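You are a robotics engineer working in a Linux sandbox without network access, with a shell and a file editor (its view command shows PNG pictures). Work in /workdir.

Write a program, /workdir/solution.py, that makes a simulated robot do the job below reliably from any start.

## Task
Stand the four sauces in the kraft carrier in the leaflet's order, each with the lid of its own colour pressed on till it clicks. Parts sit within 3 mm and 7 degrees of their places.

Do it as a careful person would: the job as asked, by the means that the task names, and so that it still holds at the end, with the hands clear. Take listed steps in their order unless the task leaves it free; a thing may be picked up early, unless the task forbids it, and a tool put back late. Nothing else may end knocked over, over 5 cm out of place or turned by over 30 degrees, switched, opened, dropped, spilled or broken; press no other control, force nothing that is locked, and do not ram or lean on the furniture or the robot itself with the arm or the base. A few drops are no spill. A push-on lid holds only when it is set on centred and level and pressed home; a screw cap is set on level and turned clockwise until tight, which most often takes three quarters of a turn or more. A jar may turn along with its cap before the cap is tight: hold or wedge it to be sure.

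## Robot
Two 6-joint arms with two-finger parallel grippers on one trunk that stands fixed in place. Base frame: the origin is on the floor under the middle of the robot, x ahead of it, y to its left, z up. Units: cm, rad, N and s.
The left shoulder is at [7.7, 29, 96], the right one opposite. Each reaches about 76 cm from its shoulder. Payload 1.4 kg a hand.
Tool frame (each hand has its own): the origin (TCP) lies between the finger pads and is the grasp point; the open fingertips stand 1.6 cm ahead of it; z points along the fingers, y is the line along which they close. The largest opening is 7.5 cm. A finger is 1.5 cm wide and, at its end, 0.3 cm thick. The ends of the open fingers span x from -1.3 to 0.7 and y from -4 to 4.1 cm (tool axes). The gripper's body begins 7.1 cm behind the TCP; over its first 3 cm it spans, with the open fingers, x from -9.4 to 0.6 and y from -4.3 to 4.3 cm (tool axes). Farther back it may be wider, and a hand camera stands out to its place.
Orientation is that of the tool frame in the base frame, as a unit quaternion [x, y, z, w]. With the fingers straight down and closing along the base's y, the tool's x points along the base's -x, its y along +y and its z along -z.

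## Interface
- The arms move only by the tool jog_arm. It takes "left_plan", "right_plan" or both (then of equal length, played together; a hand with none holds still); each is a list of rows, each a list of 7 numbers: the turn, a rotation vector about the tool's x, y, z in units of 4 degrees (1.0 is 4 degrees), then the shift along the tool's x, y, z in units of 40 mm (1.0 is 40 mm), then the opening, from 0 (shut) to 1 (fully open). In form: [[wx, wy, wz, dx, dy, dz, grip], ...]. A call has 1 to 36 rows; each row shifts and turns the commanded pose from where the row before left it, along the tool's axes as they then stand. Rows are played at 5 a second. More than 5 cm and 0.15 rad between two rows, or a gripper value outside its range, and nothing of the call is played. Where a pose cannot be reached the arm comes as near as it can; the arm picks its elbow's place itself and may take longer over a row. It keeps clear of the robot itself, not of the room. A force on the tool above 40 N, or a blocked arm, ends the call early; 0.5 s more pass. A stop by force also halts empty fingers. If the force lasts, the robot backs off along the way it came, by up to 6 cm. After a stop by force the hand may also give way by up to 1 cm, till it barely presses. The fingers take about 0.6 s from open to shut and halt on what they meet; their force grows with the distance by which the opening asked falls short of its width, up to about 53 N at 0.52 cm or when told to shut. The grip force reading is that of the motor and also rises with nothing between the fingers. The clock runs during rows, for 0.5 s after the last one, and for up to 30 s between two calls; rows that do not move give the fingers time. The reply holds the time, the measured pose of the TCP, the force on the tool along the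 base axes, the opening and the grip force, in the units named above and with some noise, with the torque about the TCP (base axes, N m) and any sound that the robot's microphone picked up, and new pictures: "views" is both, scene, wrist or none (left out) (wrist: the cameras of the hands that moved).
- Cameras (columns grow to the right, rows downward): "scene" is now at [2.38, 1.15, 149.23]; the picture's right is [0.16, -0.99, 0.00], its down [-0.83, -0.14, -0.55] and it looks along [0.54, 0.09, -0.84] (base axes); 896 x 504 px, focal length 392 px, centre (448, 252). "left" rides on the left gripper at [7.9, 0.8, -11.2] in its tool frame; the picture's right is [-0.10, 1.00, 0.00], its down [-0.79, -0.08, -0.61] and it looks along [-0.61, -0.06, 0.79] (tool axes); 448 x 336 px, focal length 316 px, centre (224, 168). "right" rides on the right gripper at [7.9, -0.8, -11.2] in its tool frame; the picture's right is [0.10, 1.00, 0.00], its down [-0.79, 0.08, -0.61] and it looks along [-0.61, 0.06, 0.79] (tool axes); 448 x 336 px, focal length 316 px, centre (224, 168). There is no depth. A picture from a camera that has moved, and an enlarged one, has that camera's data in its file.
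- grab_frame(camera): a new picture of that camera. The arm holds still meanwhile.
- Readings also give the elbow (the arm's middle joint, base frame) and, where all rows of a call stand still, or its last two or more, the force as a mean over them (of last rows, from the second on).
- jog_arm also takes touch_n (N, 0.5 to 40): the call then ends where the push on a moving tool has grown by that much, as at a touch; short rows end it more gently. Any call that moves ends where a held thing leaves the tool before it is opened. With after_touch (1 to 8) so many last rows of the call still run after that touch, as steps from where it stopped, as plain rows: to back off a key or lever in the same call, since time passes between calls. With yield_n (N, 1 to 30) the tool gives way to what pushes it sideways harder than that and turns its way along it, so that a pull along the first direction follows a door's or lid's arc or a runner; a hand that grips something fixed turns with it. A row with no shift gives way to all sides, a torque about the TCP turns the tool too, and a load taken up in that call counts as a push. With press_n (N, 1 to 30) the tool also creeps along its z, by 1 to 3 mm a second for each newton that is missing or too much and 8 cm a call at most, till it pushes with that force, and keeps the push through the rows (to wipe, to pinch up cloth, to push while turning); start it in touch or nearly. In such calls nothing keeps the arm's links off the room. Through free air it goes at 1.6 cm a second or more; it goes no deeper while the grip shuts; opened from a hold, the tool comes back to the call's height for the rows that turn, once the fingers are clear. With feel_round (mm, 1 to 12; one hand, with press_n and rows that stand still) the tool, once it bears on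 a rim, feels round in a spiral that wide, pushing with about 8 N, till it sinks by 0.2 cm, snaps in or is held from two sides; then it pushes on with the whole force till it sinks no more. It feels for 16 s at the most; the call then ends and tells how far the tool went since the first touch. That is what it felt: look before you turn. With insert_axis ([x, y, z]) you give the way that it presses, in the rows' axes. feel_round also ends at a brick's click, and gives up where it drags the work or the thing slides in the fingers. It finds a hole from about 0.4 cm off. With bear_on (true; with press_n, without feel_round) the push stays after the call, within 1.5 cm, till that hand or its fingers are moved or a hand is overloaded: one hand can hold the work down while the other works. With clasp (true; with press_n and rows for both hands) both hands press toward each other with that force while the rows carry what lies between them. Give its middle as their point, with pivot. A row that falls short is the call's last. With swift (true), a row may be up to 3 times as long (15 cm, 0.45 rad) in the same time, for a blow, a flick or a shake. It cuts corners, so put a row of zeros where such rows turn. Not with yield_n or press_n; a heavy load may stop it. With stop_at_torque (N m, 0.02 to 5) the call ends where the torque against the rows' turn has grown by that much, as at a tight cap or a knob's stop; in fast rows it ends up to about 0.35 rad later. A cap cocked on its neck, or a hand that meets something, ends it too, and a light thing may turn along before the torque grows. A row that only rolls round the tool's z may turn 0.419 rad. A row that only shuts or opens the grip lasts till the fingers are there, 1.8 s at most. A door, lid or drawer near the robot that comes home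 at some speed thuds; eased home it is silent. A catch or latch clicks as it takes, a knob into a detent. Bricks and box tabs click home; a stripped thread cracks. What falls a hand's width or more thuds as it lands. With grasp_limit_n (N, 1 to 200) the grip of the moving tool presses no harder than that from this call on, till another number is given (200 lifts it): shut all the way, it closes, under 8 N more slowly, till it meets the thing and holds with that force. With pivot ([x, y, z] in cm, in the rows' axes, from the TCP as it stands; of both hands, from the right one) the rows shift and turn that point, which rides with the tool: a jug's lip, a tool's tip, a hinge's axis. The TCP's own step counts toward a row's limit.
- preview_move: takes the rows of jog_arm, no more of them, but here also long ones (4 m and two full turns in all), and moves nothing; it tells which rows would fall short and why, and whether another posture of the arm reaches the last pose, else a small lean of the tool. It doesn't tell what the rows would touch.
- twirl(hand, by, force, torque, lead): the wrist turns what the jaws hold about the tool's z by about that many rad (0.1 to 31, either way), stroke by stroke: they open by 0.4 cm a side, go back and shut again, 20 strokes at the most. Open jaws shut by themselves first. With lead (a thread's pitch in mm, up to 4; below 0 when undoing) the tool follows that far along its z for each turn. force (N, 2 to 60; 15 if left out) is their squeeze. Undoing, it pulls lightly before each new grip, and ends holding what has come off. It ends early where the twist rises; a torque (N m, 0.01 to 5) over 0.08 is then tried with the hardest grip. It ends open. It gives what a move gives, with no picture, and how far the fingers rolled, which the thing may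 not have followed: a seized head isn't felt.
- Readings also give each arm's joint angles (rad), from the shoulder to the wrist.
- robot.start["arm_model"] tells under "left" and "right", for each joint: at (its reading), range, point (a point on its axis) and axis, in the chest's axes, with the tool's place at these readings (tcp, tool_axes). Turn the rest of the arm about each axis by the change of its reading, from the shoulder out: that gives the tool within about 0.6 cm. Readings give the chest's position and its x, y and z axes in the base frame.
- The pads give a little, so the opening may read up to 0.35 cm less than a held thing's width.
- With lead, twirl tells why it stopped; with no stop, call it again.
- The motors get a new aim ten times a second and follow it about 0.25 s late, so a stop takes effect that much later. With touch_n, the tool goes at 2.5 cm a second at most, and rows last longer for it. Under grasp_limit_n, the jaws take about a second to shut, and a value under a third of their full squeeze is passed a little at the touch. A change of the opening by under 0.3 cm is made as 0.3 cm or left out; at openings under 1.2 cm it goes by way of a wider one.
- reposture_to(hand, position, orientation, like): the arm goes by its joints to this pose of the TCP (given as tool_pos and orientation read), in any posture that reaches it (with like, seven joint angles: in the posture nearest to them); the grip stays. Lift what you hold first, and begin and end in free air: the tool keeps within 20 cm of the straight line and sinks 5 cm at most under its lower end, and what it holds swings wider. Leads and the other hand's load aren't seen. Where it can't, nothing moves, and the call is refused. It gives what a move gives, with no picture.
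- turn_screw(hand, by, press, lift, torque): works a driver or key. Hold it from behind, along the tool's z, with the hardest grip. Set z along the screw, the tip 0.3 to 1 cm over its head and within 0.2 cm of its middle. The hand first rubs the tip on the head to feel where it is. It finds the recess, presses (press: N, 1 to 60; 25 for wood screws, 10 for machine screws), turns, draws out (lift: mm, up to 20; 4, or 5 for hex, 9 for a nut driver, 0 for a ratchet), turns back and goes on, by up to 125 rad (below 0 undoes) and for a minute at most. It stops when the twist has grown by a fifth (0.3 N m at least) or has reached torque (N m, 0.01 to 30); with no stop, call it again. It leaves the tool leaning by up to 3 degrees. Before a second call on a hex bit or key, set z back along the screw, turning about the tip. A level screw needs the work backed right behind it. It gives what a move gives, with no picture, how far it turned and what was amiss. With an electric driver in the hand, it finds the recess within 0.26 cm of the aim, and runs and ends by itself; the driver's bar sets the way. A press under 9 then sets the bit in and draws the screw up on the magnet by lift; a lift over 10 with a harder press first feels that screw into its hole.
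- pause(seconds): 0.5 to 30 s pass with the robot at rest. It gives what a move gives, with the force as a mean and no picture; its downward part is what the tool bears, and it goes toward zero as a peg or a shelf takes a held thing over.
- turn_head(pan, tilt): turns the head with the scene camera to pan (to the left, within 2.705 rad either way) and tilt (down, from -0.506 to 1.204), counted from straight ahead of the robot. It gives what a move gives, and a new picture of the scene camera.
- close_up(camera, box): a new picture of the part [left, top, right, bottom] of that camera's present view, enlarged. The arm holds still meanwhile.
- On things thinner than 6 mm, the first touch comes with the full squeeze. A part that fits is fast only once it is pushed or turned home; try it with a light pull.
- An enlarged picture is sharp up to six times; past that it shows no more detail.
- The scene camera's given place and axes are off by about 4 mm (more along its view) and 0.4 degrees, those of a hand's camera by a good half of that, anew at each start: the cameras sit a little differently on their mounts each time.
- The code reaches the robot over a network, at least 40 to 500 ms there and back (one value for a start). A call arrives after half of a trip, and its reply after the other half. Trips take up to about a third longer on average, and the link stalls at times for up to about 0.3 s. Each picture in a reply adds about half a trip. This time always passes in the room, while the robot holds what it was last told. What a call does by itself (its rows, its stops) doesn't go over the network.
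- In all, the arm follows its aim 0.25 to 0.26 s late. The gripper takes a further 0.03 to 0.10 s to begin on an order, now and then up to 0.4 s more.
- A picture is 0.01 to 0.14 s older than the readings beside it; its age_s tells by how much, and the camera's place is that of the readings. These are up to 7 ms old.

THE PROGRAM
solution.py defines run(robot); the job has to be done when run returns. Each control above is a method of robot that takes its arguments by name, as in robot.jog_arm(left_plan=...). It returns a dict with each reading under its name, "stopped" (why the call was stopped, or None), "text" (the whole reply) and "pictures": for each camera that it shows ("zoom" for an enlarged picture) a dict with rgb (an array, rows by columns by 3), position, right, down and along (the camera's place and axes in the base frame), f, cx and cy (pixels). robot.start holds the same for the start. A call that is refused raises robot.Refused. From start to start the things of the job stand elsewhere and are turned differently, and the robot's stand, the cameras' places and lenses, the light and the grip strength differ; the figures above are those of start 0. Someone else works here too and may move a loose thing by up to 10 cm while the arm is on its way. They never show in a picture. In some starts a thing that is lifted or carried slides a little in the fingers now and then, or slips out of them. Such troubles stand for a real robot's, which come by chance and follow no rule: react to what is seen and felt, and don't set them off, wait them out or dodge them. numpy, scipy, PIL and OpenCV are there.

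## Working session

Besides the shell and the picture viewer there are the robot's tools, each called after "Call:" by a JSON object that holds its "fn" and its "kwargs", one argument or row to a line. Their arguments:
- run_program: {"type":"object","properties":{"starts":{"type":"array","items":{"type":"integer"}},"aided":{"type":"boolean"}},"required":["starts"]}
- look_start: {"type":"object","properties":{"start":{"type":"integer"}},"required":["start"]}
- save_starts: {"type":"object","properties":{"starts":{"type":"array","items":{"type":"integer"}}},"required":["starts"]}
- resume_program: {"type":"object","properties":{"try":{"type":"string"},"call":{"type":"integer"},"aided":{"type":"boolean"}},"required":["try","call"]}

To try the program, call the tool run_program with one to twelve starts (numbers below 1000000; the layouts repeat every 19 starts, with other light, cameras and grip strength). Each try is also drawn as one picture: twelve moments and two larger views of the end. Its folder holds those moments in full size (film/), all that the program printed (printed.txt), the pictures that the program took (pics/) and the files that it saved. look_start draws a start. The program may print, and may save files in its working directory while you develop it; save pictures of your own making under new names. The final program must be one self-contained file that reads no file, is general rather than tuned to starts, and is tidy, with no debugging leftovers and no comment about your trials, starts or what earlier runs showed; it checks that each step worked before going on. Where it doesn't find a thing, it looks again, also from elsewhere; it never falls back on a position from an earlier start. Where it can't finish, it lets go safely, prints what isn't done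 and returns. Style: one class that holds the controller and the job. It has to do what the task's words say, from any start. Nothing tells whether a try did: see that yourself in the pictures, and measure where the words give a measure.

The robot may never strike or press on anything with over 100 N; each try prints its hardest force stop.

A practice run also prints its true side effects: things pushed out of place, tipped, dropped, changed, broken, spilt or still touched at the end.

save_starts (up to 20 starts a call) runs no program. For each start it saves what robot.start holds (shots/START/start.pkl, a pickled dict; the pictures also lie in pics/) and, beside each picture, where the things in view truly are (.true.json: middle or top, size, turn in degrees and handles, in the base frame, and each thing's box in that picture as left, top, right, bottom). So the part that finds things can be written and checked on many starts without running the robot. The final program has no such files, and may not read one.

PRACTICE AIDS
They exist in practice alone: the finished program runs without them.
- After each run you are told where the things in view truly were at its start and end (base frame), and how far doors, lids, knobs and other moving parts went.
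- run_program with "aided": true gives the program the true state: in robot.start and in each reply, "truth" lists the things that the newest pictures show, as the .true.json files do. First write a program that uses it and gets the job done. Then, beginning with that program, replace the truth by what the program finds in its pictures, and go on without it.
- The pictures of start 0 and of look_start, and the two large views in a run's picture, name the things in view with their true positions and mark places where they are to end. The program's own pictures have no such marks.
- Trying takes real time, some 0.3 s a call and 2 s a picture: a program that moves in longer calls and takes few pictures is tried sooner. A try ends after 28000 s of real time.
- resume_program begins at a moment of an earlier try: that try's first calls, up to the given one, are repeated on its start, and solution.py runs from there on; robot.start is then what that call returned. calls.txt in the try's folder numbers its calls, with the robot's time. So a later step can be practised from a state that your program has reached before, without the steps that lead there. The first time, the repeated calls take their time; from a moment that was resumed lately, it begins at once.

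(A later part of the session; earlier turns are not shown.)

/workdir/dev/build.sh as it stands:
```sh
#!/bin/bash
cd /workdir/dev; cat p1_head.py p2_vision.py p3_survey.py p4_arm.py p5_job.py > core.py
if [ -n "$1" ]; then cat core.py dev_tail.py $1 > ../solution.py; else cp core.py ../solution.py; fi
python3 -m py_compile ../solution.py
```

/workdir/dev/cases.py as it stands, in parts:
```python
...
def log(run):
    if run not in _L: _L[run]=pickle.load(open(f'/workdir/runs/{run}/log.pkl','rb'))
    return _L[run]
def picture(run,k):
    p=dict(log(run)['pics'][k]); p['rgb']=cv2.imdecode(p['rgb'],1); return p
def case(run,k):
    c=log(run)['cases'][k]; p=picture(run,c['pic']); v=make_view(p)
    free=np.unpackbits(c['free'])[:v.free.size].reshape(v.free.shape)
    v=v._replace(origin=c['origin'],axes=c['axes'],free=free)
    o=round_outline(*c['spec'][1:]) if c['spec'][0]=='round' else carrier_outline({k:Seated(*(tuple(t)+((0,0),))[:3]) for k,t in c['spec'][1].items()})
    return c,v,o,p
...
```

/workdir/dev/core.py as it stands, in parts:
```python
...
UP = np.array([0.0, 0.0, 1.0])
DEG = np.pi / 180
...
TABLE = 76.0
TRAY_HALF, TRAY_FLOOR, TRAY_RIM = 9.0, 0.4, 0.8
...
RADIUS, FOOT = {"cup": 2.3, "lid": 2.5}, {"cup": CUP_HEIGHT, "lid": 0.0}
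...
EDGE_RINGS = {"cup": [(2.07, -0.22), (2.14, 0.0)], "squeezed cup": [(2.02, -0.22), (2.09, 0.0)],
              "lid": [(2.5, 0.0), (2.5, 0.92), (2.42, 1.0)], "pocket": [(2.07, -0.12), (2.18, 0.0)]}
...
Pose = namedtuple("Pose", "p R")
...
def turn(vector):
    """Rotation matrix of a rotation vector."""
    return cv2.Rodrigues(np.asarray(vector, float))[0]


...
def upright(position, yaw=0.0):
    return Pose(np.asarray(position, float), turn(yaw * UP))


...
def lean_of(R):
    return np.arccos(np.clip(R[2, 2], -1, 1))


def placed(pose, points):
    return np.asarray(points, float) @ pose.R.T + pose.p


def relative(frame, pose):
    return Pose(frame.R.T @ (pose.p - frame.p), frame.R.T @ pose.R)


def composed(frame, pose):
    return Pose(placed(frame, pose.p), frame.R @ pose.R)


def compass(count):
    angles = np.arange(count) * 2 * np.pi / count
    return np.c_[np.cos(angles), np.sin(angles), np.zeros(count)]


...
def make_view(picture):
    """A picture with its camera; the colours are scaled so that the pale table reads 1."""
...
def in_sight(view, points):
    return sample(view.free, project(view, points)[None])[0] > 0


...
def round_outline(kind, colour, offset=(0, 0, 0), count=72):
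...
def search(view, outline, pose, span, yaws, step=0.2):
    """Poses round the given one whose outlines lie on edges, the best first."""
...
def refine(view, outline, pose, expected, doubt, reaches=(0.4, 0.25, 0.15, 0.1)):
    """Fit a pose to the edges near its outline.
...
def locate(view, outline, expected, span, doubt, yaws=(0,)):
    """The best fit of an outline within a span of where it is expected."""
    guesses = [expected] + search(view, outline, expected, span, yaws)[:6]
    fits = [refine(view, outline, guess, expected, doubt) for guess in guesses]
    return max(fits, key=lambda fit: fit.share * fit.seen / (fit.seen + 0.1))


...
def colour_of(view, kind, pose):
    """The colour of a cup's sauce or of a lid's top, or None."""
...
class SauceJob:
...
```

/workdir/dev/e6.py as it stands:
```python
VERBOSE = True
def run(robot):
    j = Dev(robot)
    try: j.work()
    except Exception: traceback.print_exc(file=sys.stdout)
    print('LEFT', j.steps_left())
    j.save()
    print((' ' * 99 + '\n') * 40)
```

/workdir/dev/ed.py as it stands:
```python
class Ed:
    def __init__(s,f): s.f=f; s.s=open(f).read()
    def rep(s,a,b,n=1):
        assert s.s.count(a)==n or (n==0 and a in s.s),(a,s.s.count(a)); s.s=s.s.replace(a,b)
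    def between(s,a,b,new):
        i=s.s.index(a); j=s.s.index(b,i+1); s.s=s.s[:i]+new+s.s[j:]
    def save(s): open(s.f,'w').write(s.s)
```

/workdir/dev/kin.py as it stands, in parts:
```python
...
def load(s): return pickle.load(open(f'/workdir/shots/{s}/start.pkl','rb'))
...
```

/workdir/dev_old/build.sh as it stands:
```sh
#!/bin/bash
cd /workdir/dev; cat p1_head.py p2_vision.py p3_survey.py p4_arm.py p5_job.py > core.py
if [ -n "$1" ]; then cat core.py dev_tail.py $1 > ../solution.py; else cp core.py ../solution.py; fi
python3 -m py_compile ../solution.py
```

View /workdir/pics/a.png

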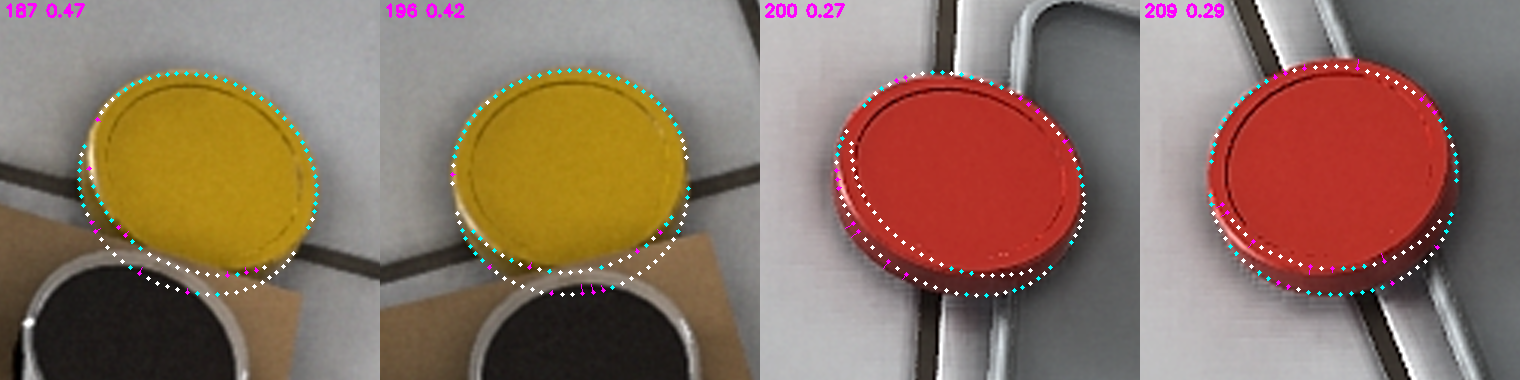

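```bash
cd /workdir/dev; python3 - <<'EOF'
from ed import Ed
e=Ed('p3_survey.py')
e.between("def loose_thing","def seated_thing",'''def behind_spot(view, kind, spot, rise, R):
    """The pose of a thing that shows as a patch of colour, if it stands so high over the table."""
    middle = np.mean([z for _, z in EDGE_RINGS[kind]])
    ray = spot - view.origin
    ray *= (TABLE + rise + FOOT[kind] + middle - view.origin[2]) / ray[2]
    return Pose(view.origin + ray - middle * R[:, 2], R)


def loose_thing(view, colour, spot):
    """Whether a patch of colour is a cup or a lid, or neither (None), and its pose."""
    fits = {kind: locate(view, round_outline(kind, colour),
                         behind_spot(view, kind, spot, TRAY_FLOOR, np.eye(3)), 1.0,
                         (2.0, 0.3, 0.3 * DEG, 0.001)) for kind in RADIUS}
    kind = max(fits, key=lambda kind: fits[kind].share)
    fit = fits[kind]
    clear = fit.share > 0.5 and fit.seen > 0.45 and colour_of(view, kind, fit.pose) == colour
    return kind if clear else None, upright(fit.pose.p)


def askew_thing(view, kind, colour, spot):
    """The best fit to a patch of colour of a thing that may lean, or lie on top of others."""
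    leans = np.vstack([np.zeros(3), compass(6) * 15 * DEG, compass(8) * 30 * DEG])
    outline, fits = round_outline(kind, colour), []
    for rise, lean in itertools.product((0.5, 3.0), leans):
        pose = behind_spot(view, kind, spot, rise, turn(lean))
        fits.append(refine(view, outline, search(view, outline, pose, 1.0, [0])[0], pose,
                           (2.0, 0.7, 8 * DEG, 0.001)))
    return max(fits, key=support)


''')
e.save()
EOF
./build.sh e7.py; cat > t40.py <<'EOF'
from cases import *
import time
from multiprocessing import Pool
def job(a):
    run,k=a; P=log(run)['pics']; v=make_view(picture(run,k)); T=P[k]['T']; out=[]
    if P[k]['args'].get('camera')!='scene': return out
    for n,t in T.items():
        if 'sauce' not in n: continue
        c=np.array(t['centre']); col=n.split()[0]; kind='lid' if 'sauce lid' in n else 'cup'
        if not in_sight(v,c+3.2*compass(8)).all(): continue
        if kind=='cup' and any('sauce lid' in m and np.linalg.norm(np.array(u['centre'])-c)<3 for m,u in T.items()): continue
        if t['tilt']<5 and (k%3 or (kind=='lid')): continue
        top=c+(0.3 if kind=='lid' else 1.55)*UP; r=top-v.origin; spot=v.origin+r*(78.3-v.origin[2])/r[2]
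        t0=time.time(); K='lid' if t['tilt']<60 else 'cup'; f=askew_thing(v,K,col,spot)
        out.append(f"{run} {k} {col} {kind} z{c[2]} t{t['tilt']} as {K}: share {f.share:.2f} lean {lean_of(f.pose.R)/DEG:.0f} d {placed(f.pose,[0,0,.5])-c} {colour_of(v,K,f.pose)} {time.time()-t0:.1f}s")
    return out
J=[(r,k) for r,a,b in (('016_start20',70,90),('016_start26',70,82),('016_start27',25,45)) for k in range(a,b)]
with Pool(8) as P: print('\n'.join(sum(P.map(job,J),[])))
EOF
python3 t40.py
```

```text
016_start20 72 red cup z78.0 t0 as lid: share 0.42 lean 12 d [ 1.69 -0.09 -1.05] red 4.6s
016_start20 72 yellow cup z78.0 t0 as lid: share 0.33 lean 12 d [ 1.43 -0.64 -1.12] yellow 4.2s
016_start20 72 green cup z78.0 t0 as lid: share 0.41 lean 15 d [ 0.04 -0.81  1.58] green 4.0s
016_start20 72 black cup z78.0 t0 as lid: share 0.39 lean 15 d [ 1.05 -0.81 -1.51] black 3.9s
016_start20 80 red lid z77.0 t13 as lid: share 0.68 lean 14 d [-0.41  0.32  1.88] red 4.5s
016_start20 81 red cup z78.0 t0 as lid: share 0.37 lean 16 d [ 2.11 -0.08 -1.16] red 4.0s
016_start20 81 yellow cup z78.0 t0 as lid: share 0.32 lean 16 d [ 0.37 -0.47  1.31] yellow 3.7s
016_start20 81 green cup z78.0 t0 as lid: share 0.35 lean 23 d [ 1.72 -1.02 -0.88] green 4.0s
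016_start20 81 black cup z78.0 t0 as lid: share 0.39 lean 15 d [ 1.56 -0.6  -1.24] black 2.1s
016_start20 81 red lid z77.0 t13 as lid: share 0.77 lean 13 d [ 0.78 -0.32 -0.02] red 1.0s
016_start20 83 red lid z77.0 t13 as lid: share 0.76 lean 14 d [ 0.29 -0.49 -0.12] red 4.0s
016_start20 84 red cup z78.0 t0 as lid: share 0.41 lean 18 d [ 2.   -0.7  -1.38] red 4.7s
016_start20 84 yellow cup z78.0 t0 as lid: share 0.34 lean 12 d [-0.15 -0.85  1.27] yellow 4.2s
016_start20 84 green cup z78.0 t0 as lid: share 0.38 lean 25 d [ 1.67 -1.06 -1.48] green 3.9s
016_start20 84 red lid z77.0 t13 as lid: share 0.79 lean 14 d [ 0.36 -0.53 -0.24] red 4.1s
016_start20 87 red cup z78.0 t0 as lid: share 0.37 lean 12 d [ 0.25 -0.77  1.09] red 4.5s
016_start20 87 yellow cup z78.0 t0 as lid: share 0.34 lean 10 d [ 1.41 -0.26 -1.11] yellow 4.4s
016_start20 87 green cup z78.0 t0 as lid: share 0.44 lean 14 d [ 1.42 -0.55 -1.33] green 4.0s
016_start20 87 black cup z78.0 t0 as lid: share 0.42 lean 15 d [ 1.02 -0.79 -1.42] black 3.9s
016_start20 87 red lid z77.0 t13 as lid: share 0.74 lean 15 d [-0.16 -0.1   1.09] red 1.6s
016_start20 88 red lid z77.0 t13 as lid: share 0.85 lean 16 d [ 0.09 -0.21  0.68] red 4.7s
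016_start26 73 red lid z79.6 t27 as lid: share 0.68 lean 20 d [-0.32 -0.33  0.05] red 4.1s
016_start26 77 red lid z79.6 t27 as lid: share 0.53 lean 23 d [ 0.87 -0.17 -1.88] red 4.0s
016_start26 81 yellow cup z78.0 t0 as lid: share 0.35 lean 23 d [ 1.16 -0.83 -1.11] yellow 4.0s
016_start26 81 green cup z78.0 t0 as lid: share 0.35 lean 45 d [-0.01 -0.34  1.07] green 4.1s
016_start26 81 black cup z78.0 t0 as lid: share 0.38 lean 27 d [-0.33 -0.03  0.94] black 4.0s
016_start26 81 red lid z79.6 t27 as lid: share 0.69 lean 30 d [-0.28 -0.27 -0.05] red 1.4s
016_start27 31 yellow cup z78.0 t80 as cup: share 0.33 lean 30 d [-1.36 -0.51  2.16] yellow 3.6s
016_start27 33 yellow cup z78.0 t80 as cup: share 0.31 lean 34 d [-2.38 -0.75  4.6 ] yellow 3.9s
016_start27 33 green cup z78.1 t0 as lid: share 0.31 lean 24 d [-0.32 -0.    1.44] green 4.0s
016_start27 33 black cup z78.1 t0 as lid: share 0.30 lean 25 d [-0.47 -0.    1.43] black 3.8s
016_start27 35 yellow cup z78.0 t80 as cup: share 0.25 lean 26 d [-1.54  0.46  2.21] yellow 3.7s
016_start27 37 yellow cup z78.0 t80 as cup: share 0.28 lean 43 d [-1.41 -0.24  1.97] yellow 3.5s
016_start27 39 red cup z78.0 t0 as lid: share 0.37 lean 15 d [ 1.07  0.15 -1.15] red 3.7s
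016_start27 39 yellow cup z78.0 t80 as cup: share 0.33 lean 35 d [-1.27  0.51  2.06] yellow 3.8s
016_start27 43 yellow cup z78.0 t80 as cup: share 0.35 lean 30 d [-1.39 -0.52  2.27] yellow 3.7s
```

```bash
cd /workdir; python3 - <<'EOF'
import glob,re,ast,numpy as np
for d in sorted(glob.glob('runs/01[345]_start*')):
    out=[]
    for l in open(d+'/printed.txt'):
        if l.startswith('   press'):
            F=ast.literal_eval(l[l.index('['):]); out.append('%d/%d'%(3*(len(F)-1),max(f[2] for f in F)))
    print(d[5:],' '.join(out),end=' | ')
EOF
ls runs/015_start20 runs/015_start20/film
```

```text
013_start10 24/18 21/16 12/15 15/17 | 013_start11 15/16 15/16 15/18 12/13 | 013_start12 15/18 18/19 15/17 15/18 | 013_start5 21/17 15/18 18/20 15/17 | 013_start6  | 014_start14 12/13 18/19 15/18 15/17 | 014_start15 15/18 15/18 12/16 12/16 | 014_start16 18/13 21/15 12/15 18/20 | 014_start17 15/18 15/18 15/17 15/16 | 014_start18 15/15 15/17 12/14 12/14 | 014_start6 15/18 12/14 15/18 12/15 | 015_start19 12/16 12/14 15/18 15/17 | 015_start20 18/19 15/18 15/18 12/13 | 015_start21 15/18 12/14 15/20 12/16 | 015_start22 12/16 15/18 12/15 15/17 | 015_start23 12/16 18/21 15/16 15/15 | 015_start24 18/14 15/18 12/16 9/13 | 015_start25 12/17 18/17 15/18 12/14 | 015_start26 15/19 15/17 12/15 15/17 | 015_start27 15/18 12/15 12/15 15/18 | 015_start33 15/16 15/15 15/17 15/18 | runs/015_start20:
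calls.txt
film
film.png
log.pkl
pics
printed.txt
solution.py

runs/015_start20/film:
00_0s.png
01_24s.png
02_50s.png
03_82s.png
04_100s.png
05_128s.png
06_154s.png
07_195s.png
08_241s.png
09_315s.png
10_368s.png
11_422s.png
```

View /workdir/runs/015_start20/film.png

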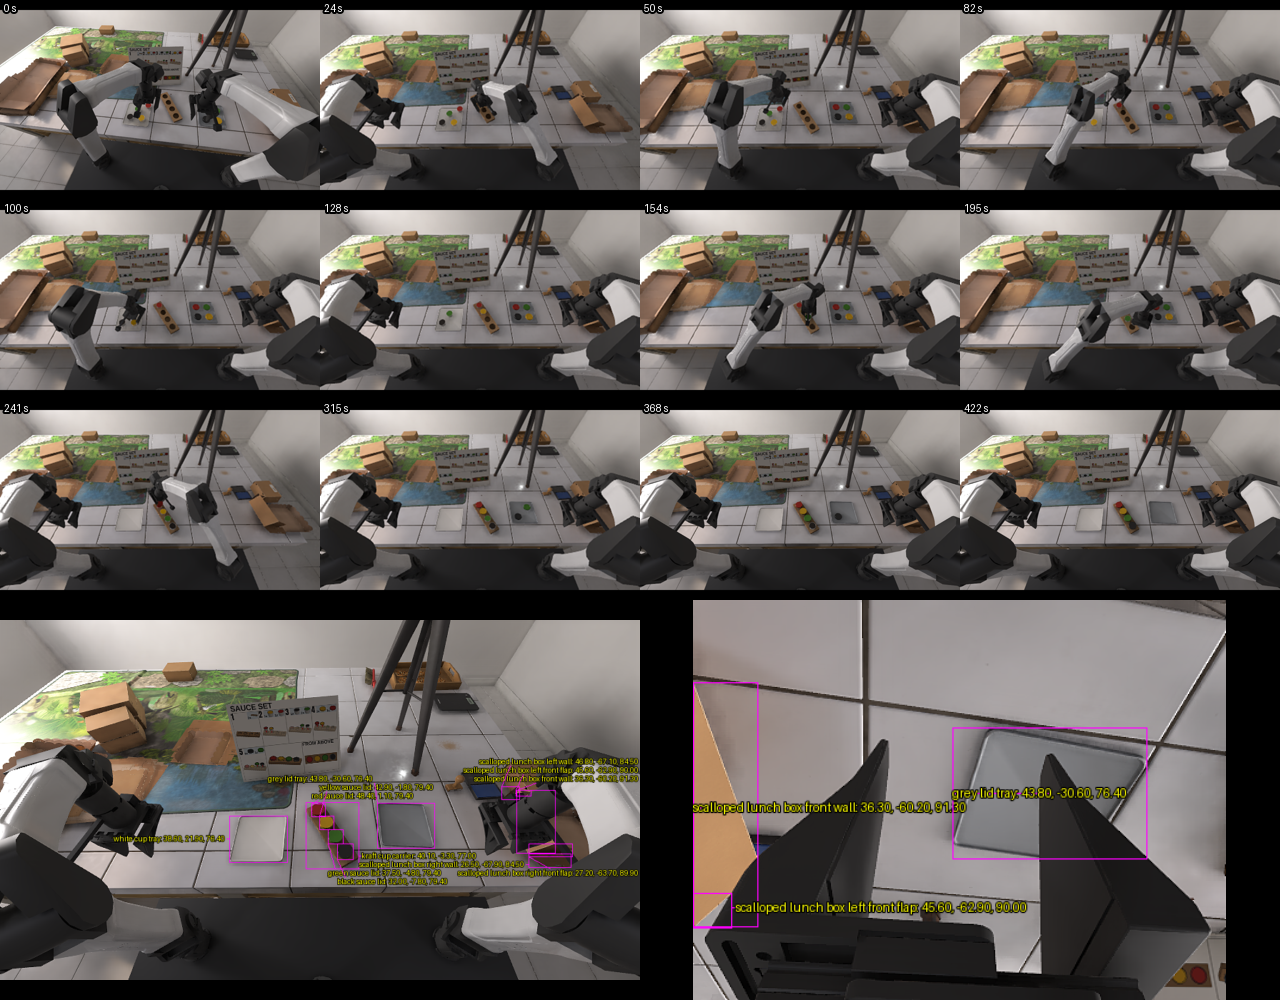

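```bash
cd /workdir/dev; cat > t41.py <<'EOF'
from cases import *
from kin import load
from multiprocessing import Pool
class R: pass
r=R(); r.start=load(0); J=SauceJob(r)
def one(run):
    L=log(run); C=L['cases']; groups=[]; prev=None; out=[]
    for k,c in enumerate(C):
        if c['who']=='sight_thing': prev=None
        if c['who']=='sight_held':
            if prev is None: groups.append([]); prev=1
            groups[-1].append(k)
    for g in groups:
        if len(g)<4: continue
        c,v,o,p=case(run,g[0]); hand=p['args']['camera']; m=J.mount[hand]
        def tool(c): Rt=c['axes']@m.R.T; return Pose(c['origin']-Rt@m.p,Rt)
        ref=np.median([relative(tool(C[k]),Pose(*C[k]['fit'][0])).p for k in g[1:]],axis=0)
        t=tool(c); old=relative(t,Pose(*C[g[0]+1]['fit'][0])).p
        gr=relative(t,Pose(*c['expected'])); pre=gr.p.copy(); gr.p[1]=0; last=composed(t,gr)
        f=refine(v,o,last,last,(0.1,0.1,1.5*DEG,0.001),(0.15,0.1))
        if f.share<0.7:
            s=locate(v,o,last,0.8,(0.5,0.5,3*DEG,0.001))
            if s.share>f.share+0.15: f=s
        out.append((run,c['spec'][1][-3:],ref[1],np.linalg.norm(old-ref),np.linalg.norm(relative(t,f.pose).p-ref),np.linalg.norm((pre-ref)[[0,2]]),f.share))
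    return out
runs=[d.split('/')[-1] for d in sorted(glob.glob('/workdir/runs/01[345]_start*'))]
with Pool(8) as P: Rr=sum(P.map(one,runs),[])
for kind in ('cup','lid'):
    A=np.array([r[2:] for r in Rr if r[1]==kind]); print(kind,len(A),'y',A[:,0].mean().round(2),A[:,0].std().round(2),np.abs(A[:,0]).max().round(2))
    for i,n in ((1,'old'),(2,'new'),(3,'pre xz')): print('  ',n,np.percentile(A[:,i],[50,90,97,100]))
    print('  share',np.percentile(A[:,4],[0,5,50]))
EOF
python3 t41.py
```

```text
cup 83 y -0.1 0.14 0.37
   old [0.04 0.09 0.16 0.62]
   new [0.04 0.12 0.18 0.21]
   pre xz [0.16 0.26 0.32 0.34]
  share [0.4  0.68 0.9 ]
lid 80 y 0.05 0.14 0.32
   old [0.03 0.07 0.1  0.26]
   new [0.04 0.1  0.15 0.26]
   pre xz [0.09 0.2  0.28 0.49]
  share [0.69 0.74 0.82]
```

```bash
cd /workdir/dev && wc -l p*.py dev_tail.py e6.py e7.py && cat p1_head.py
```

```text
   113 p1_head.py
   221 p2_vision.py
   157 p3_survey.py
    81 p4_arm.py
    81 p4_arm_v013.py
   648 p5_job.py
   613 p5_job_v013.py
   100 dev_tail.py
     8 e6.py
    28 e7.py
  2050 total
"""Stand four sauce cups in the kraft carrier in the leaflet's order and press their lids on.

The head camera reads the leaflet and finds the things. The arms' readings are some millimetres
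and degrees off, so every grasp and every setting down is lined up in the hand camera's pictures,
by fitting the known shapes to their edges. Lengths are in cm, angles in rad, forces in N.
"""
import itertools
from collections import namedtuple

import cv2
import numpy as np
from scipy.ndimage import gaussian_filter1d, maximum_filter
from scipy.spatial.transform import Rotation

UP = np.array([0.0, 0.0, 1.0])
DEG = np.pi / 180

# The things. A cup's origin is the middle of its rim, a lid's the middle of its lower edge and
# the carrier's the middle of its top face. Rings are (radius, height).
TABLE = 76.0
TRAY_HALF, TRAY_FLOOR, TRAY_RIM = 9.0, 0.4, 0.8
CARRIER_HALF, CARRIER_HEIGHT = np.array([12.75, 3.3]), 2.0
POCKETS, WEB = np.array([-9.3, -3.1, 3.1, 9.3]), 2.1
CUP_HEIGHT, LID_HEIGHT = 3.4, 1.0
RADIUS, FOOT = {"cup": 2.3, "lid": 2.5}, {"cup": CUP_HEIGHT, "lid": 0.0}
SEAT_HEIGHT = {"cup": 1.7, "lid": 0.9}
EDGE_RINGS = {"cup": [(2.07, -0.22), (2.14, 0.0)], "squeezed cup": [(2.02, -0.22), (2.09, 0.0)],
              "lid": [(2.5, 0.0), (2.5, 0.92), (2.42, 1.0)], "pocket": [(2.07, -0.12), (2.18, 0.0)]}
EITHER_WAY = 0.3
LID_SHOULDER = (2.48, 0.94)
BODY_RINGS = {"cup": [(1.8, -CUP_HEIGHT), (2.3, 0.0)], "lid": [(2.5, 0.0), (2.5, LID_HEIGHT)]}
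COLOURS = ("red", "yellow", "green", "black")
TINTS = {"red": (0.7, -0.5, -0.2), "yellow": (0.3, 0.4, -0.7), "green": (-0.4, 1.0, -0.6),
         "black": (-0.33, -0.34, -0.33), "kraft": (1.0, 0.3, -1.3), 
         "no kraft": (-1.0, -0.3, 1.3), "bright": (0.33, 0.34, 0.33)}

# The hand, in tool axes: a finger's corners as (x, thickness, z), and the body's front face.
FINGER = np.array([(0.7, 0.3, 1.6), (-0.6, 0.3, 1.6), (0.7, 1.5, -3.0), (0.7, 3.0, -6.5),
                   (-7.0, 3.0, -6.5), (-6.2, 1.2, -4.2)])
PALM = np.array([(x, y, z) for x in (-9.4, 0.6) for y in (-6.0, 6.0) for z in (-6.3, -8.0)])
FULL_OPENING = 7.5

Pose = namedtuple("Pose", "p R")
View = namedtuple("View", "rgb shades origin axes f centre free")
Fit = namedtuple("Fit", "pose share seen")
Seated = namedtuple("Seated", "kind colour shift")
Load = namedtuple("Load", "kind colour grasp source bearings")


# ---------------------------------------------------------------- geometry

def turn(vector):
    """Rotation matrix of a rotation vector."""
    return cv2.Rodrigues(np.asarray(vector, float))[0]


def turn_vector(matrix):
    return Rotation.from_matrix(matrix).as_rotvec()


def upright(position, yaw=0.0):
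    return Pose(np.asarray(position, float), turn(yaw * UP))


def yaw_of(vector):
    return np.arctan2(vector[1], vector[0])


def wrapped(angle, period=2 * np.pi):
    return (angle + period / 2) % period - period / 2


def lean_of(R):
    return np.arccos(np.clip(R[2, 2], -1, 1))


def placed(pose, points):
    return np.asarray(points, float) @ pose.R.T + pose.p


def relative(frame, pose):
    return Pose(frame.R.T @ (pose.p - frame.p), frame.R.T @ pose.R)


def composed(frame, pose):
    return Pose(placed(frame, pose.p), frame.R @ pose.R)


def compass(count):
    angles = np.arange(count) * 2 * np.pi / count
    return np.c_[np.cos(angles), np.sin(angles), np.zeros(count)]


def rectangle(half):
    return np.array([(-1, -1, 0), (1, -1, 0), (1, 1, 0), (-1, 1, 0)]) * [*half, 0]


def body_points(kind, pose):
    return placed(pose, np.vstack([compass(24) * r + z * UP for r, z in BODY_RINGS[kind]]))


def seat_of(carrier, kind, pocket, shift=(0, 0)):
    return composed(carrier, upright([POCKETS[pocket] + shift[0], shift[1], SEAT_HEIGHT[kind]]))


def outside_box(pose, half, points):
    """How far points lie outside a rectangle on the table; negative inside it."""
    beyond = np.abs((np.asarray(points) - pose.p) @ pose.R)[..., :2] - half
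    return np.linalg.norm(np.maximum(beyond, 0), axis=-1) + np.minimum(beyond.max(axis=-1), 0)


CARRIER_RIM = np.vstack([np.linspace(a, b, 12) for a, b in itertools.combinations(
    rectangle(CARRIER_HALF), 2)])
```

```bash
cd /workdir/dev && cat p2_vision.py
```

```text
# ---------------------------------------------------------------- pictures

def make_view(picture):
    """A picture with its camera; the colours are scaled so that the pale table reads 1."""
    rgb = picture["rgb"].astype(np.float32)
    pixels = rgb[::4, ::4].reshape(-1, 3)
    pixels = pixels[np.ptp(pixels, axis=1) < 0.3 * pixels.max(axis=1) + 1]
    level = pixels.mean(axis=1)
    low, high = np.percentile(level, [65, 92])
    white = np.median(pixels[(level >= low) & (level <= high)], axis=0) + 1
    axes = Rotation.from_matrix(np.c_[picture["right"], picture["down"], picture["along"]])
    shades = cv2.medianBlur(np.log(rgb / white + 0.15), 5)
    return View(rgb / white, shades, np.array(picture["position"], float),
                axes.as_matrix(), picture["f"], np.array([picture["cx"], picture["cy"]]) - 0.5,
                np.pad(np.ones(np.subtract(rgb.shape[:2], 6), np.uint8), 3))


def project(view, points):
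    local = (points - view.origin) @ view.axes
    return view.centre + view.f * local[..., :2] / np.maximum(local[..., 2:], 0.5)


def sample(image, pixels):
    """Values of an image at pixels given as an array [a, b, 2]; zero outside it."""
    pixels = np.clip(pixels, -9, 9999).astype(np.float32)
    return cv2.remap(image, pixels, None, cv2.INTER_LINEAR)


def in_sight(view, points):
    return sample(view.free, project(view, points)[None])[0] > 0


def hidden(view, bodies, margin=0.2):
    """The view with convex bodies, each given by its corners, masked out."""
    free = view.free.copy()
    for corners in bodies:
        hull = cv2.convexHull(np.round(project(view, corners)).astype(np.int32))
        width = 2 * margin * view.f / np.linalg.norm(corners.mean(axis=0) - view.origin)
        cv2.fillConvexPoly(free, hull, 0)
        cv2.polylines(free, [hull], True, 0, int(width) + 1)
    return view._replace(free=free)


def likeness(rgb, colour):
    """How much each pixel has of a colour, from 0 to 1."""
    r, g, b = np.moveaxis(rgb, -1, 0)
    top = rgb.max(axis=-1) + 0.03
    if colour == "red":
        value = (r - np.maximum(g, b) - np.maximum(g - b, 0)) / top / 0.5
    elif colour == "yellow":
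        value = ((np.minimum(r, g) - b - np.abs(r - 1.2 * g)) / top - 0.15) / 0.35
    elif colour == "green":
        value = (g - np.maximum(r, b)) / top / 0.3
    elif colour == "black":
        value = np.minimum((0.7 - top) / 0.35, (0.5 - np.ptp(rgb, axis=-1) / top) / 0.25)
    else:
        value = np.minimum.reduce([((r - b) / top - 0.17) / 0.12, (0.8 - (r - b) / top) / 0.1,
                                   (g - b) / top / 0.1, (r - g) / top / 0.08])
    return np.clip(value, 0, 1).astype(np.float32)


# An outline is what a thing's edges look like from an eye given in the thing's own frame: points,
# their tangents (the thing lies to their left) and the tint that falls off across each edge.

def round_outline(kind, colour, offset=(0, 0, 0), count=72):
    radii, heights = np.array(EDGE_RINGS[kind]).T
    outward = compass(count)

    def outline(eye):
        eye = eye - offset
        scale = eye[2] / np.maximum(eye[2] - heights, 0.1)
        extent = np.outer(outward @ eye, 1 - scale) + radii * scale
        ring = extent.argmax(axis=1) if kind == "lid" else extent.argmin(axis=1)
        points = outward * radii[ring, None] + np.outer(heights[ring], UP)
        shoulder = outward[(outward @ eye > 0.3 * eye[2]) & (kind == "lid")]
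        points = np.vstack([points, shoulder * LID_SHOULDER[0] + LID_SHOULDER[1] * UP])
        either = EITHER_WAY * (kind == "lid")
        tints = np.array([(*TINTS[colour], either)] * count + [(*TINTS["bright"], either)] * len(shoulder))
        return points + offset, np.cross(UP, np.vstack([outward, shoulder])), tints
    return outline


def carrier_outline(contents):
    """The carrier with what it holds, given as {pocket: Seated}."""
    corners = rectangle(CARRIER_HALF)
    rounds = [round_outline(kind, colour, (POCKETS[k] + dx, dy, SEAT_HEIGHT[kind]), 40)
              for k, (kind, colour, (dx, dy)) in contents.items()]
    rounds += [round_outline("pocket", "no kraft" if k in contents else "black", (x, 0, 0), 40)
               for k, x in enumerate(POCKETS)]

    def outline(eye):
        parts = [thing(eye) for thing in rounds]
        for a, b in zip(corners, np.roll(corners, -1, axis=0)):
            count = int(np.linalg.norm(b - a) / 0.4)
            along = (b - a) / np.linalg.norm(b - a)
            side = a + np.outer((np.arange(count) + 0.5) / count, b - a)
            faces_eye = (eye - a) @ np.cross(along, UP) > 0
            parts.append((side - faces_eye * CARRIER_HEIGHT * UP, np.tile(along, (count, 1)),
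                          np.tile((*TINTS["kraft"], 0), (count, 1))))
        points, tangents, tints = map(np.vstack, zip(*parts))
        owners = np.repeat(range(len(parts)), [len(part[0]) for part in parts])
        shown = np.ones(len(points), bool)
        for owner, (k, (kind, _, _)) in enumerate(contents.items()):
            for height in (0.6, 1.0, 1.4, 1.9):
                rays = points + (eye - points) * (height - points[:, 2:]) / (eye[2] - points[:, 2:])
                covered = np.hypot(rays[:, 0] - POCKETS[k], rays[:, 1]) < RADIUS[kind] + 0.15
                shown &= ~covered | (owners == owner) | (points[:, 2] > height)
        return points[shown], tangents[shown], tints[shown]
    return outline


def traced(view, outline, pose):
    """An outline's points, with their outward normals in the picture and their tints."""
    points, tangents, tints = outline(pose.R.T @ (view.origin - pose.p))
    points = placed(pose, points)
    step = project(view, points + 0.01 * tangents @ pose.R.T) - project(view, points)
    step /= np.linalg.norm(step, axis=1, keepdims=True) + 1e-9
    return points, np.c_[-step[:, 1], step[:, 0]], tints


def search(view, outline, pose, span, yaws, step=0.2):
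    """Poses round the given one whose outlines lie on edges, the best first."""
    ray = pose.p - view.origin
    blur = max(0.5 * step * view.f / np.linalg.norm(ray), 0.8)
    soft = cv2.GaussianBlur(view.shades, (0, 0), blur)
    slopes = [cv2.Sobel(soft, -1, *order) * blur / 8 for order in ((1, 0), (0, 1))]
    ray /= np.linalg.norm(ray)
    ticks = step * np.arange(-np.ceil(span / step), np.ceil(span / step) + 1)
    shifts = np.array(list(itertools.product(ticks, ticks))) @ np.cross(ray, view.axes.T[:2])
    found = []
    for yaw, depth in itertools.product(yaws, np.linspace(-0.7, 0.7, 3 + 2 * (span > 1)) * span):
        moved = Pose(pose.p + depth * ray, turn(yaw * UP) @ pose.R)
        points, normals, tints = (part[::2] for part in traced(view, outline, moved))
        pixels = project(view, points + shifts[:, None])
        fall = -sum(np.sum(sample(slope, pixels) * tints[:, :3], axis=2) * normal
                    for slope, normal in zip(slopes, normals.T))
        free = sample(view.free, pixels)
        evidence = np.clip(fall / (np.abs(fall) + 0.05), -0.2, 1) * free
        scores = evidence.sum(axis=1) / (free.sum(axis=1) + 0.2 * len(points))
        scores -= 0.01 * np.linalg.norm(shifts, axis=1)
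        found.append((scores.max(), Pose(moved.p + shifts[scores.argmax()], moved.R)))
    return [pose for _, pose in sorted(found, key=lambda item: -item[0])]


def find_edges(view, pixels, normals, tints, reach):
    """Along each normal: how far off the tint falls most steeply, and whether that is an edge."""
    steps = np.arange(-np.ceil(reach) - 2, np.ceil(reach) + 2.1, 0.5)
    line = pixels[:, None] + steps[:, None] * normals[:, None]
    across = np.c_[-normals[:, 1], normals[:, 0]][:, None]
    shades = sum(sample(view.shades, line + k * across) for k in (-2, -1, 0, 1, 2)) / 5
    slopes = -gaussian_filter1d(shades, 1.8, axis=1, order=1)
    fall = np.maximum(np.sum(slopes * tints[:, None, :3], axis=2),
                      np.linalg.norm(slopes, axis=2) * tints[:, 3:])
    merit = fall * sample(view.free, line) / (1 + (steps / (1.5 * reach)) ** 2)
    rows, k = np.arange(len(pixels)), merit[:, 4:-4].argmax(axis=1) + 4
    before, peak, after = fall[rows, k - 1], fall[rows, k], fall[rows, k + 1]
    fine = np.clip(0.5 * (before - after) / np.minimum(before - 2 * peak + after, -1e-9), -1, 1)
    sharp = (peak > 0.01) & (peak >= np.maximum(before, after))
    return steps[k] + 0.5 * fine, sharp


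def refine(view, outline, pose, expected, doubt, reaches=(0.4, 0.25, 0.15, 0.1)):
    """Fit a pose to the edges near its outline.

    The expected pose counts too, with a doubt given as (sideways, in height, in lean, in yaw).
    The fit tells the share of the visible outline that lies on edges, and how much is visible.
    """
    firmness = 1 / np.repeat(doubt, [2, 1, 2, 1]) ** 2
    per_cm = view.f / np.linalg.norm(pose.p - view.origin)
    grain = max(0.025, 0.5 / per_cm)
    for reach in reaches:
        points, normals, tints = traced(view, outline, pose)
        seen = in_sight(view, points)
        if seen.sum() < 8:
            return Fit(pose, 0.0, 0.0)
        points, normals = points[seen], normals[seen]
        pixels = project(view, points)
        offsets, sharp = find_edges(view, pixels, normals, tints[seen], max(reach * per_cm, 1.5))
        edges, local = pixels + offsets[:, None] * normals, (points - pose.p) @ pose.R
        for width in np.geomspace(max(reach, grain), max(reach / 3, grain), 5):
            points = placed(pose, local)
            pixels = project(view, points)
            depth = (points - view.origin) @ view.axes[:, 2]
            miss = np.sum((pixels - edges) * normals, axis=1) * depth / view.f
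            pull = np.c_[normals, -np.sum(normals * (pixels - view.centre), axis=1) / view.f]
            pull = pull @ view.axes.T
            jacobian = np.c_[pull, np.cross(points - pose.p, pull)]
            weighted = jacobian.T * sharp / (1 + (miss / width) ** 2) ** 2 * 0.3 / grain ** 2
            off = np.r_[pose.p - expected.p, turn_vector(pose.R @ expected.R.T)]
            change = -np.linalg.solve(weighted @ jacobian + np.diag(firmness),
                                      weighted @ miss + firmness * off)
            pose = Pose(pose.p + change[:3], turn(change[3:]) @ pose.R)
    return Fit(pose, np.mean(sharp & (np.abs(miss) < 2 * grain)), seen.mean())


def locate(view, outline, expected, span, doubt, yaws=(0,)):
    """The best fit of an outline within a span of where it is expected."""
    guesses = [expected] + search(view, outline, expected, span, yaws)[:6]
    fits = [refine(view, outline, guess, expected, doubt) for guess in guesses]
    return max(fits, key=lambda fit: fit.share * fit.seen / (fit.seen + 0.1))


def support(fit):
    """How much a fit's visible outline speaks for it, less what speaks against it."""
    return fit.seen * (fit.share - 0.4)


def colour_of(view, kind, pose):
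    """The colour of a cup's sauce or of a lid's top, or None."""
    top = EDGE_RINGS[kind][0 if kind == "cup" else -1][1]
    points = placed(pose, np.vstack([compass(24) * r for r in (0.6, 1.2, 1.7)]) + top * UP)
    points = points[in_sight(view, points)]
    if len(points) < 6:
        return None
    rgb = sample(view.rgb, project(view, points)[None])[0]
    amounts = {colour: np.percentile(likeness(rgb, colour), 75) for colour in COLOURS}
    amounts["black"] *= 0.6
    colour = max(amounts, key=amounts.get)
    return colour if amounts[colour] > 0.2 else None
```

```bash
cd /workdir/dev && cat p3_survey.py
```

```text
# ---------------------------------------------------------------- the table from the head camera

CELL = 0.25
TABLE_X, TABLE_Y = np.arange(8, 76, CELL), np.arange(-62, 54, CELL)


def from_above(view, height):
    """The work area at a height, as a map with rows along x and columns along y."""
    x, y = np.meshgrid(TABLE_X, TABLE_Y, indexing="ij")
    return sample(view.rgb, project(view, np.dstack([x, y, np.full_like(x, height)])))


def stencil(half, yaw=0.0):
    """The coordinates of the cells round a point, in axes turned by yaw."""
    ticks = np.arange(-half, half + CELL / 2, CELL)
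    x, y = np.meshgrid(ticks, ticks, indexing="ij")
    return x * np.cos(yaw) + y * np.sin(yaw), y * np.cos(yaw) - x * np.sin(yaw)


def contrast(image, inside, outside):
    return cv2.filter2D(image, -1, (inside / inside.sum() - outside / outside.sum()))


def peaks(scores, least, apart):
    """The cells of a map's peaks, the highest first."""
    tops = (scores == maximum_filter(scores, int(apart / CELL) + 1)) & (scores > least)
    return np.argwhere(tops)[np.argsort(-scores[tops])]


def spot_carrier(view):
    """Rough poses of kraft bars of the carrier's size with no kraft round them, the best first."""
    kraft = likeness(from_above(view, TABLE + CARRIER_HEIGHT - 0.5), "kraft")
    yaws, scores = np.arange(0, 180, 6) * DEG, []
    for yaw in yaws:
        x, y = stencil(16, yaw)
        beyond = np.maximum(np.abs(x) - CARRIER_HALF[0], np.abs(y) - CARRIER_HALF[1])
        solid = (beyond < 0) & (np.hypot(x[..., None] - POCKETS, y[..., None]).min(axis=2) > 2.2)
        scores.append(contrast(kraft, solid, (beyond > 0.6) & (beyond < 2.5)))
    best = np.argmax(scores, axis=0)
    return [upright([TABLE_X[row], TABLE_Y[column], TABLE + CARRIER_HEIGHT], yaws[best[row, column]])
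            for row, column in peaks(np.max(scores, axis=0), 0.2, 12)]


def spot_colour(view, colour):
    """The rough places of patches of a colour that stand out all round, the clearest first."""
    above = from_above(view, TABLE + 2.3)
    steps = np.round(compass(12)[:, :2] * 3.4 / CELL).astype(int)
    tinted = np.log(above + 0.15) @ np.float32(TINTS[colour])
    inside, soft = (cv2.GaussianBlur(tinted, (0, 0), blur / CELL) for blur in (1.0, 0.3))
    falls = np.sort([inside - np.roll(soft, step, (0, 1)) for step in steps], axis=0)
    scores = falls[1:5].mean(axis=0) * cv2.blur(likeness(above, colour), (11, 11))
    return [np.array([TABLE_X[row], TABLE_Y[column], TABLE + 2.3])
            for row, column in peaks(scores, 0.08, 3)]


def behind_spot(view, kind, spot, rise, R):
    """The pose of a thing that shows as a patch of colour, if it stands so high over the table."""
    middle = np.mean([z for _, z in EDGE_RINGS[kind]])
    ray = spot - view.origin
    ray *= (TABLE + rise + FOOT[kind] + middle - view.origin[2]) / ray[2]
    return Pose(view.origin + ray - middle * R[:, 2], R)


def loose_thing(view, colour, spot):
    """Whether a patch of colour is a cup or a lid, or neither (None), and its pose."""
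    fits = {kind: locate(view, round_outline(kind, colour),
                         behind_spot(view, kind, spot, TRAY_FLOOR, np.eye(3)), 1.0,
                         (2.0, 0.3, 0.3 * DEG, 0.001)) for kind in RADIUS}
    kind = max(fits, key=lambda kind: fits[kind].share)
    fit = fits[kind]
    clear = fit.share > 0.5 and fit.seen > 0.45 and colour_of(view, kind, fit.pose) == colour
    return kind if clear else None, upright(fit.pose.p)


def askew_thing(view, kind, colour, spot):
    """The best fit to a patch of colour of a thing that may lean, or lie on top of others."""
    leans = np.vstack([np.zeros(3), compass(6) * 15 * DEG, compass(8) * 30 * DEG])
    outline, fits = round_outline(kind, colour), []
    for rise, lean in itertools.product((0.5, 3.0), leans):
        pose = behind_spot(view, kind, spot, rise, turn(lean))
        fits.append(refine(view, outline, search(view, outline, pose, 1.0, [0])[0], pose,
                           (2.0, 0.7, 8 * DEG, 0.001)))
    return max(fits, key=support)


def seated_thing(view, carrier, pocket):
    """What sits on top in a pocket, centred and level, or None."""
    best = (0.35, None)
    for kind in RADIUS:
        seat = seat_of(carrier, kind, pocket)
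        colour = colour_of(view, kind, seat)
        if colour:
            fit = refine(view, round_outline(kind, colour), seat, seat, (0.3, 0.05, DEG, 0.001))
            shift = relative(seat, fit.pose).p[:2]
            if fit.share > best[0] and np.linalg.norm(shift) < 0.3:
                best = (fit.share, Seated(kind, colour, tuple(shift)))
    return best[1]


def spot_tray(view, contents):
    """The pose of the square tray round some things: its four rims all have to show."""
    grey = cv2.GaussianBlur(np.log(from_above(view, TABLE + TRAY_RIM).mean(axis=2) + 0.1),
                            (0, 0), 0.7)
    slopes = np.array([cv2.Sobel(grey, -1, 0, 1), cv2.Sobel(grey, -1, 1, 0)]) / 8
    middle = np.median(contents, axis=0)
    ticks = np.arange(-4, 4.1, CELL)
    centres = np.array([(x, y) for x in ticks for y in ticks]) + middle[:2]
    best = (-1, None)
    for yaw in np.arange(0, 90, 2) * DEG:
        sides = []
        for outward in compass(4)[:, :2] @ turn(yaw * UP)[:2, :2].T:
            along = np.array([-outward[1], outward[0]])
            across = np.abs(np.tensordot(outward, slopes, 1))
            edge = across / (across + 2 * np.abs(np.tensordot(along, slopes, 1)) + 0.03)
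            rim = (TRAY_HALF - 0.2) * outward + np.outer(np.linspace(-7.5, 7.5, 24), along)
            cells = (centres[:, None] + rim - [TABLE_X[0], TABLE_Y[0]]) / CELL
            edge = cv2.blur(edge.astype(np.float32), (3, 3))
            sides.append(sample(edge, cells[..., ::-1]).mean(axis=1))
        scores = np.prod(sides, axis=0)
        if scores.max() > best[0]:
            best = (scores.max(), upright([*centres[scores.argmax()], TABLE], yaw))
    return best[1]


def spot_table_edge(view, inside):
    """The x of the table's near edge, going from x = inside toward the dark floor."""
    strip = from_above(view, TABLE)[:, np.abs(TABLE_Y) < 14].max(axis=2)
    level = gaussian_filter1d(np.median(strip, axis=1), 2)
    top = np.median(level[(TABLE_X > inside - 2) & (TABLE_X < inside + 10)])
    dark = TABLE_X[(level < 0.55 * top) & (TABLE_X < inside)]
    return min(dark.max() + 2.0, inside) if len(dark) else inside


def read_order(view):
    """The colours, left to right, of the largest even row of four discs on the leaflet."""
    maps = {colour: likeness(view.rgb, colour) for colour in COLOURS}
    discs = {}
    for colour in ("red", "green"):
        _, _, boxes, middles = cv2.connectedComponentsWithStats((maps[colour] > 0.5).view(np.uint8))
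        discs[colour] = [(middle, w) for (_, _, w, h, area), middle in zip(boxes[1:], middles[1:])
                         if w > 6 and 0.6 < h / w < 1.3 and area > 0.6 * w * h]
    spots = np.vstack([compass(8)[:, :2] * r for r in (0.12, 0.25)])
    best = (0, None)
    for (red, width), (green, other) in itertools.product(discs["red"], discs["green"]):
        for order in itertools.permutations(COLOURS):
            pitch = (green - red) / (order.index("green") - order.index("red"))
            if not (1.05 < pitch[0] / width < 1.6 and abs(pitch[1]) < 0.4 * pitch[0]
                    and 0.75 < other / width < 1.33):
                continue
            match = min(sample(maps[colour], (red + (k - order.index("red")) * pitch
                                              + width * spots)[None]).mean()
                        for k, colour in enumerate(order))
            if match > 0.45 and match * width > best[0]:
                best = (match * width, order)
    return best[1]
```

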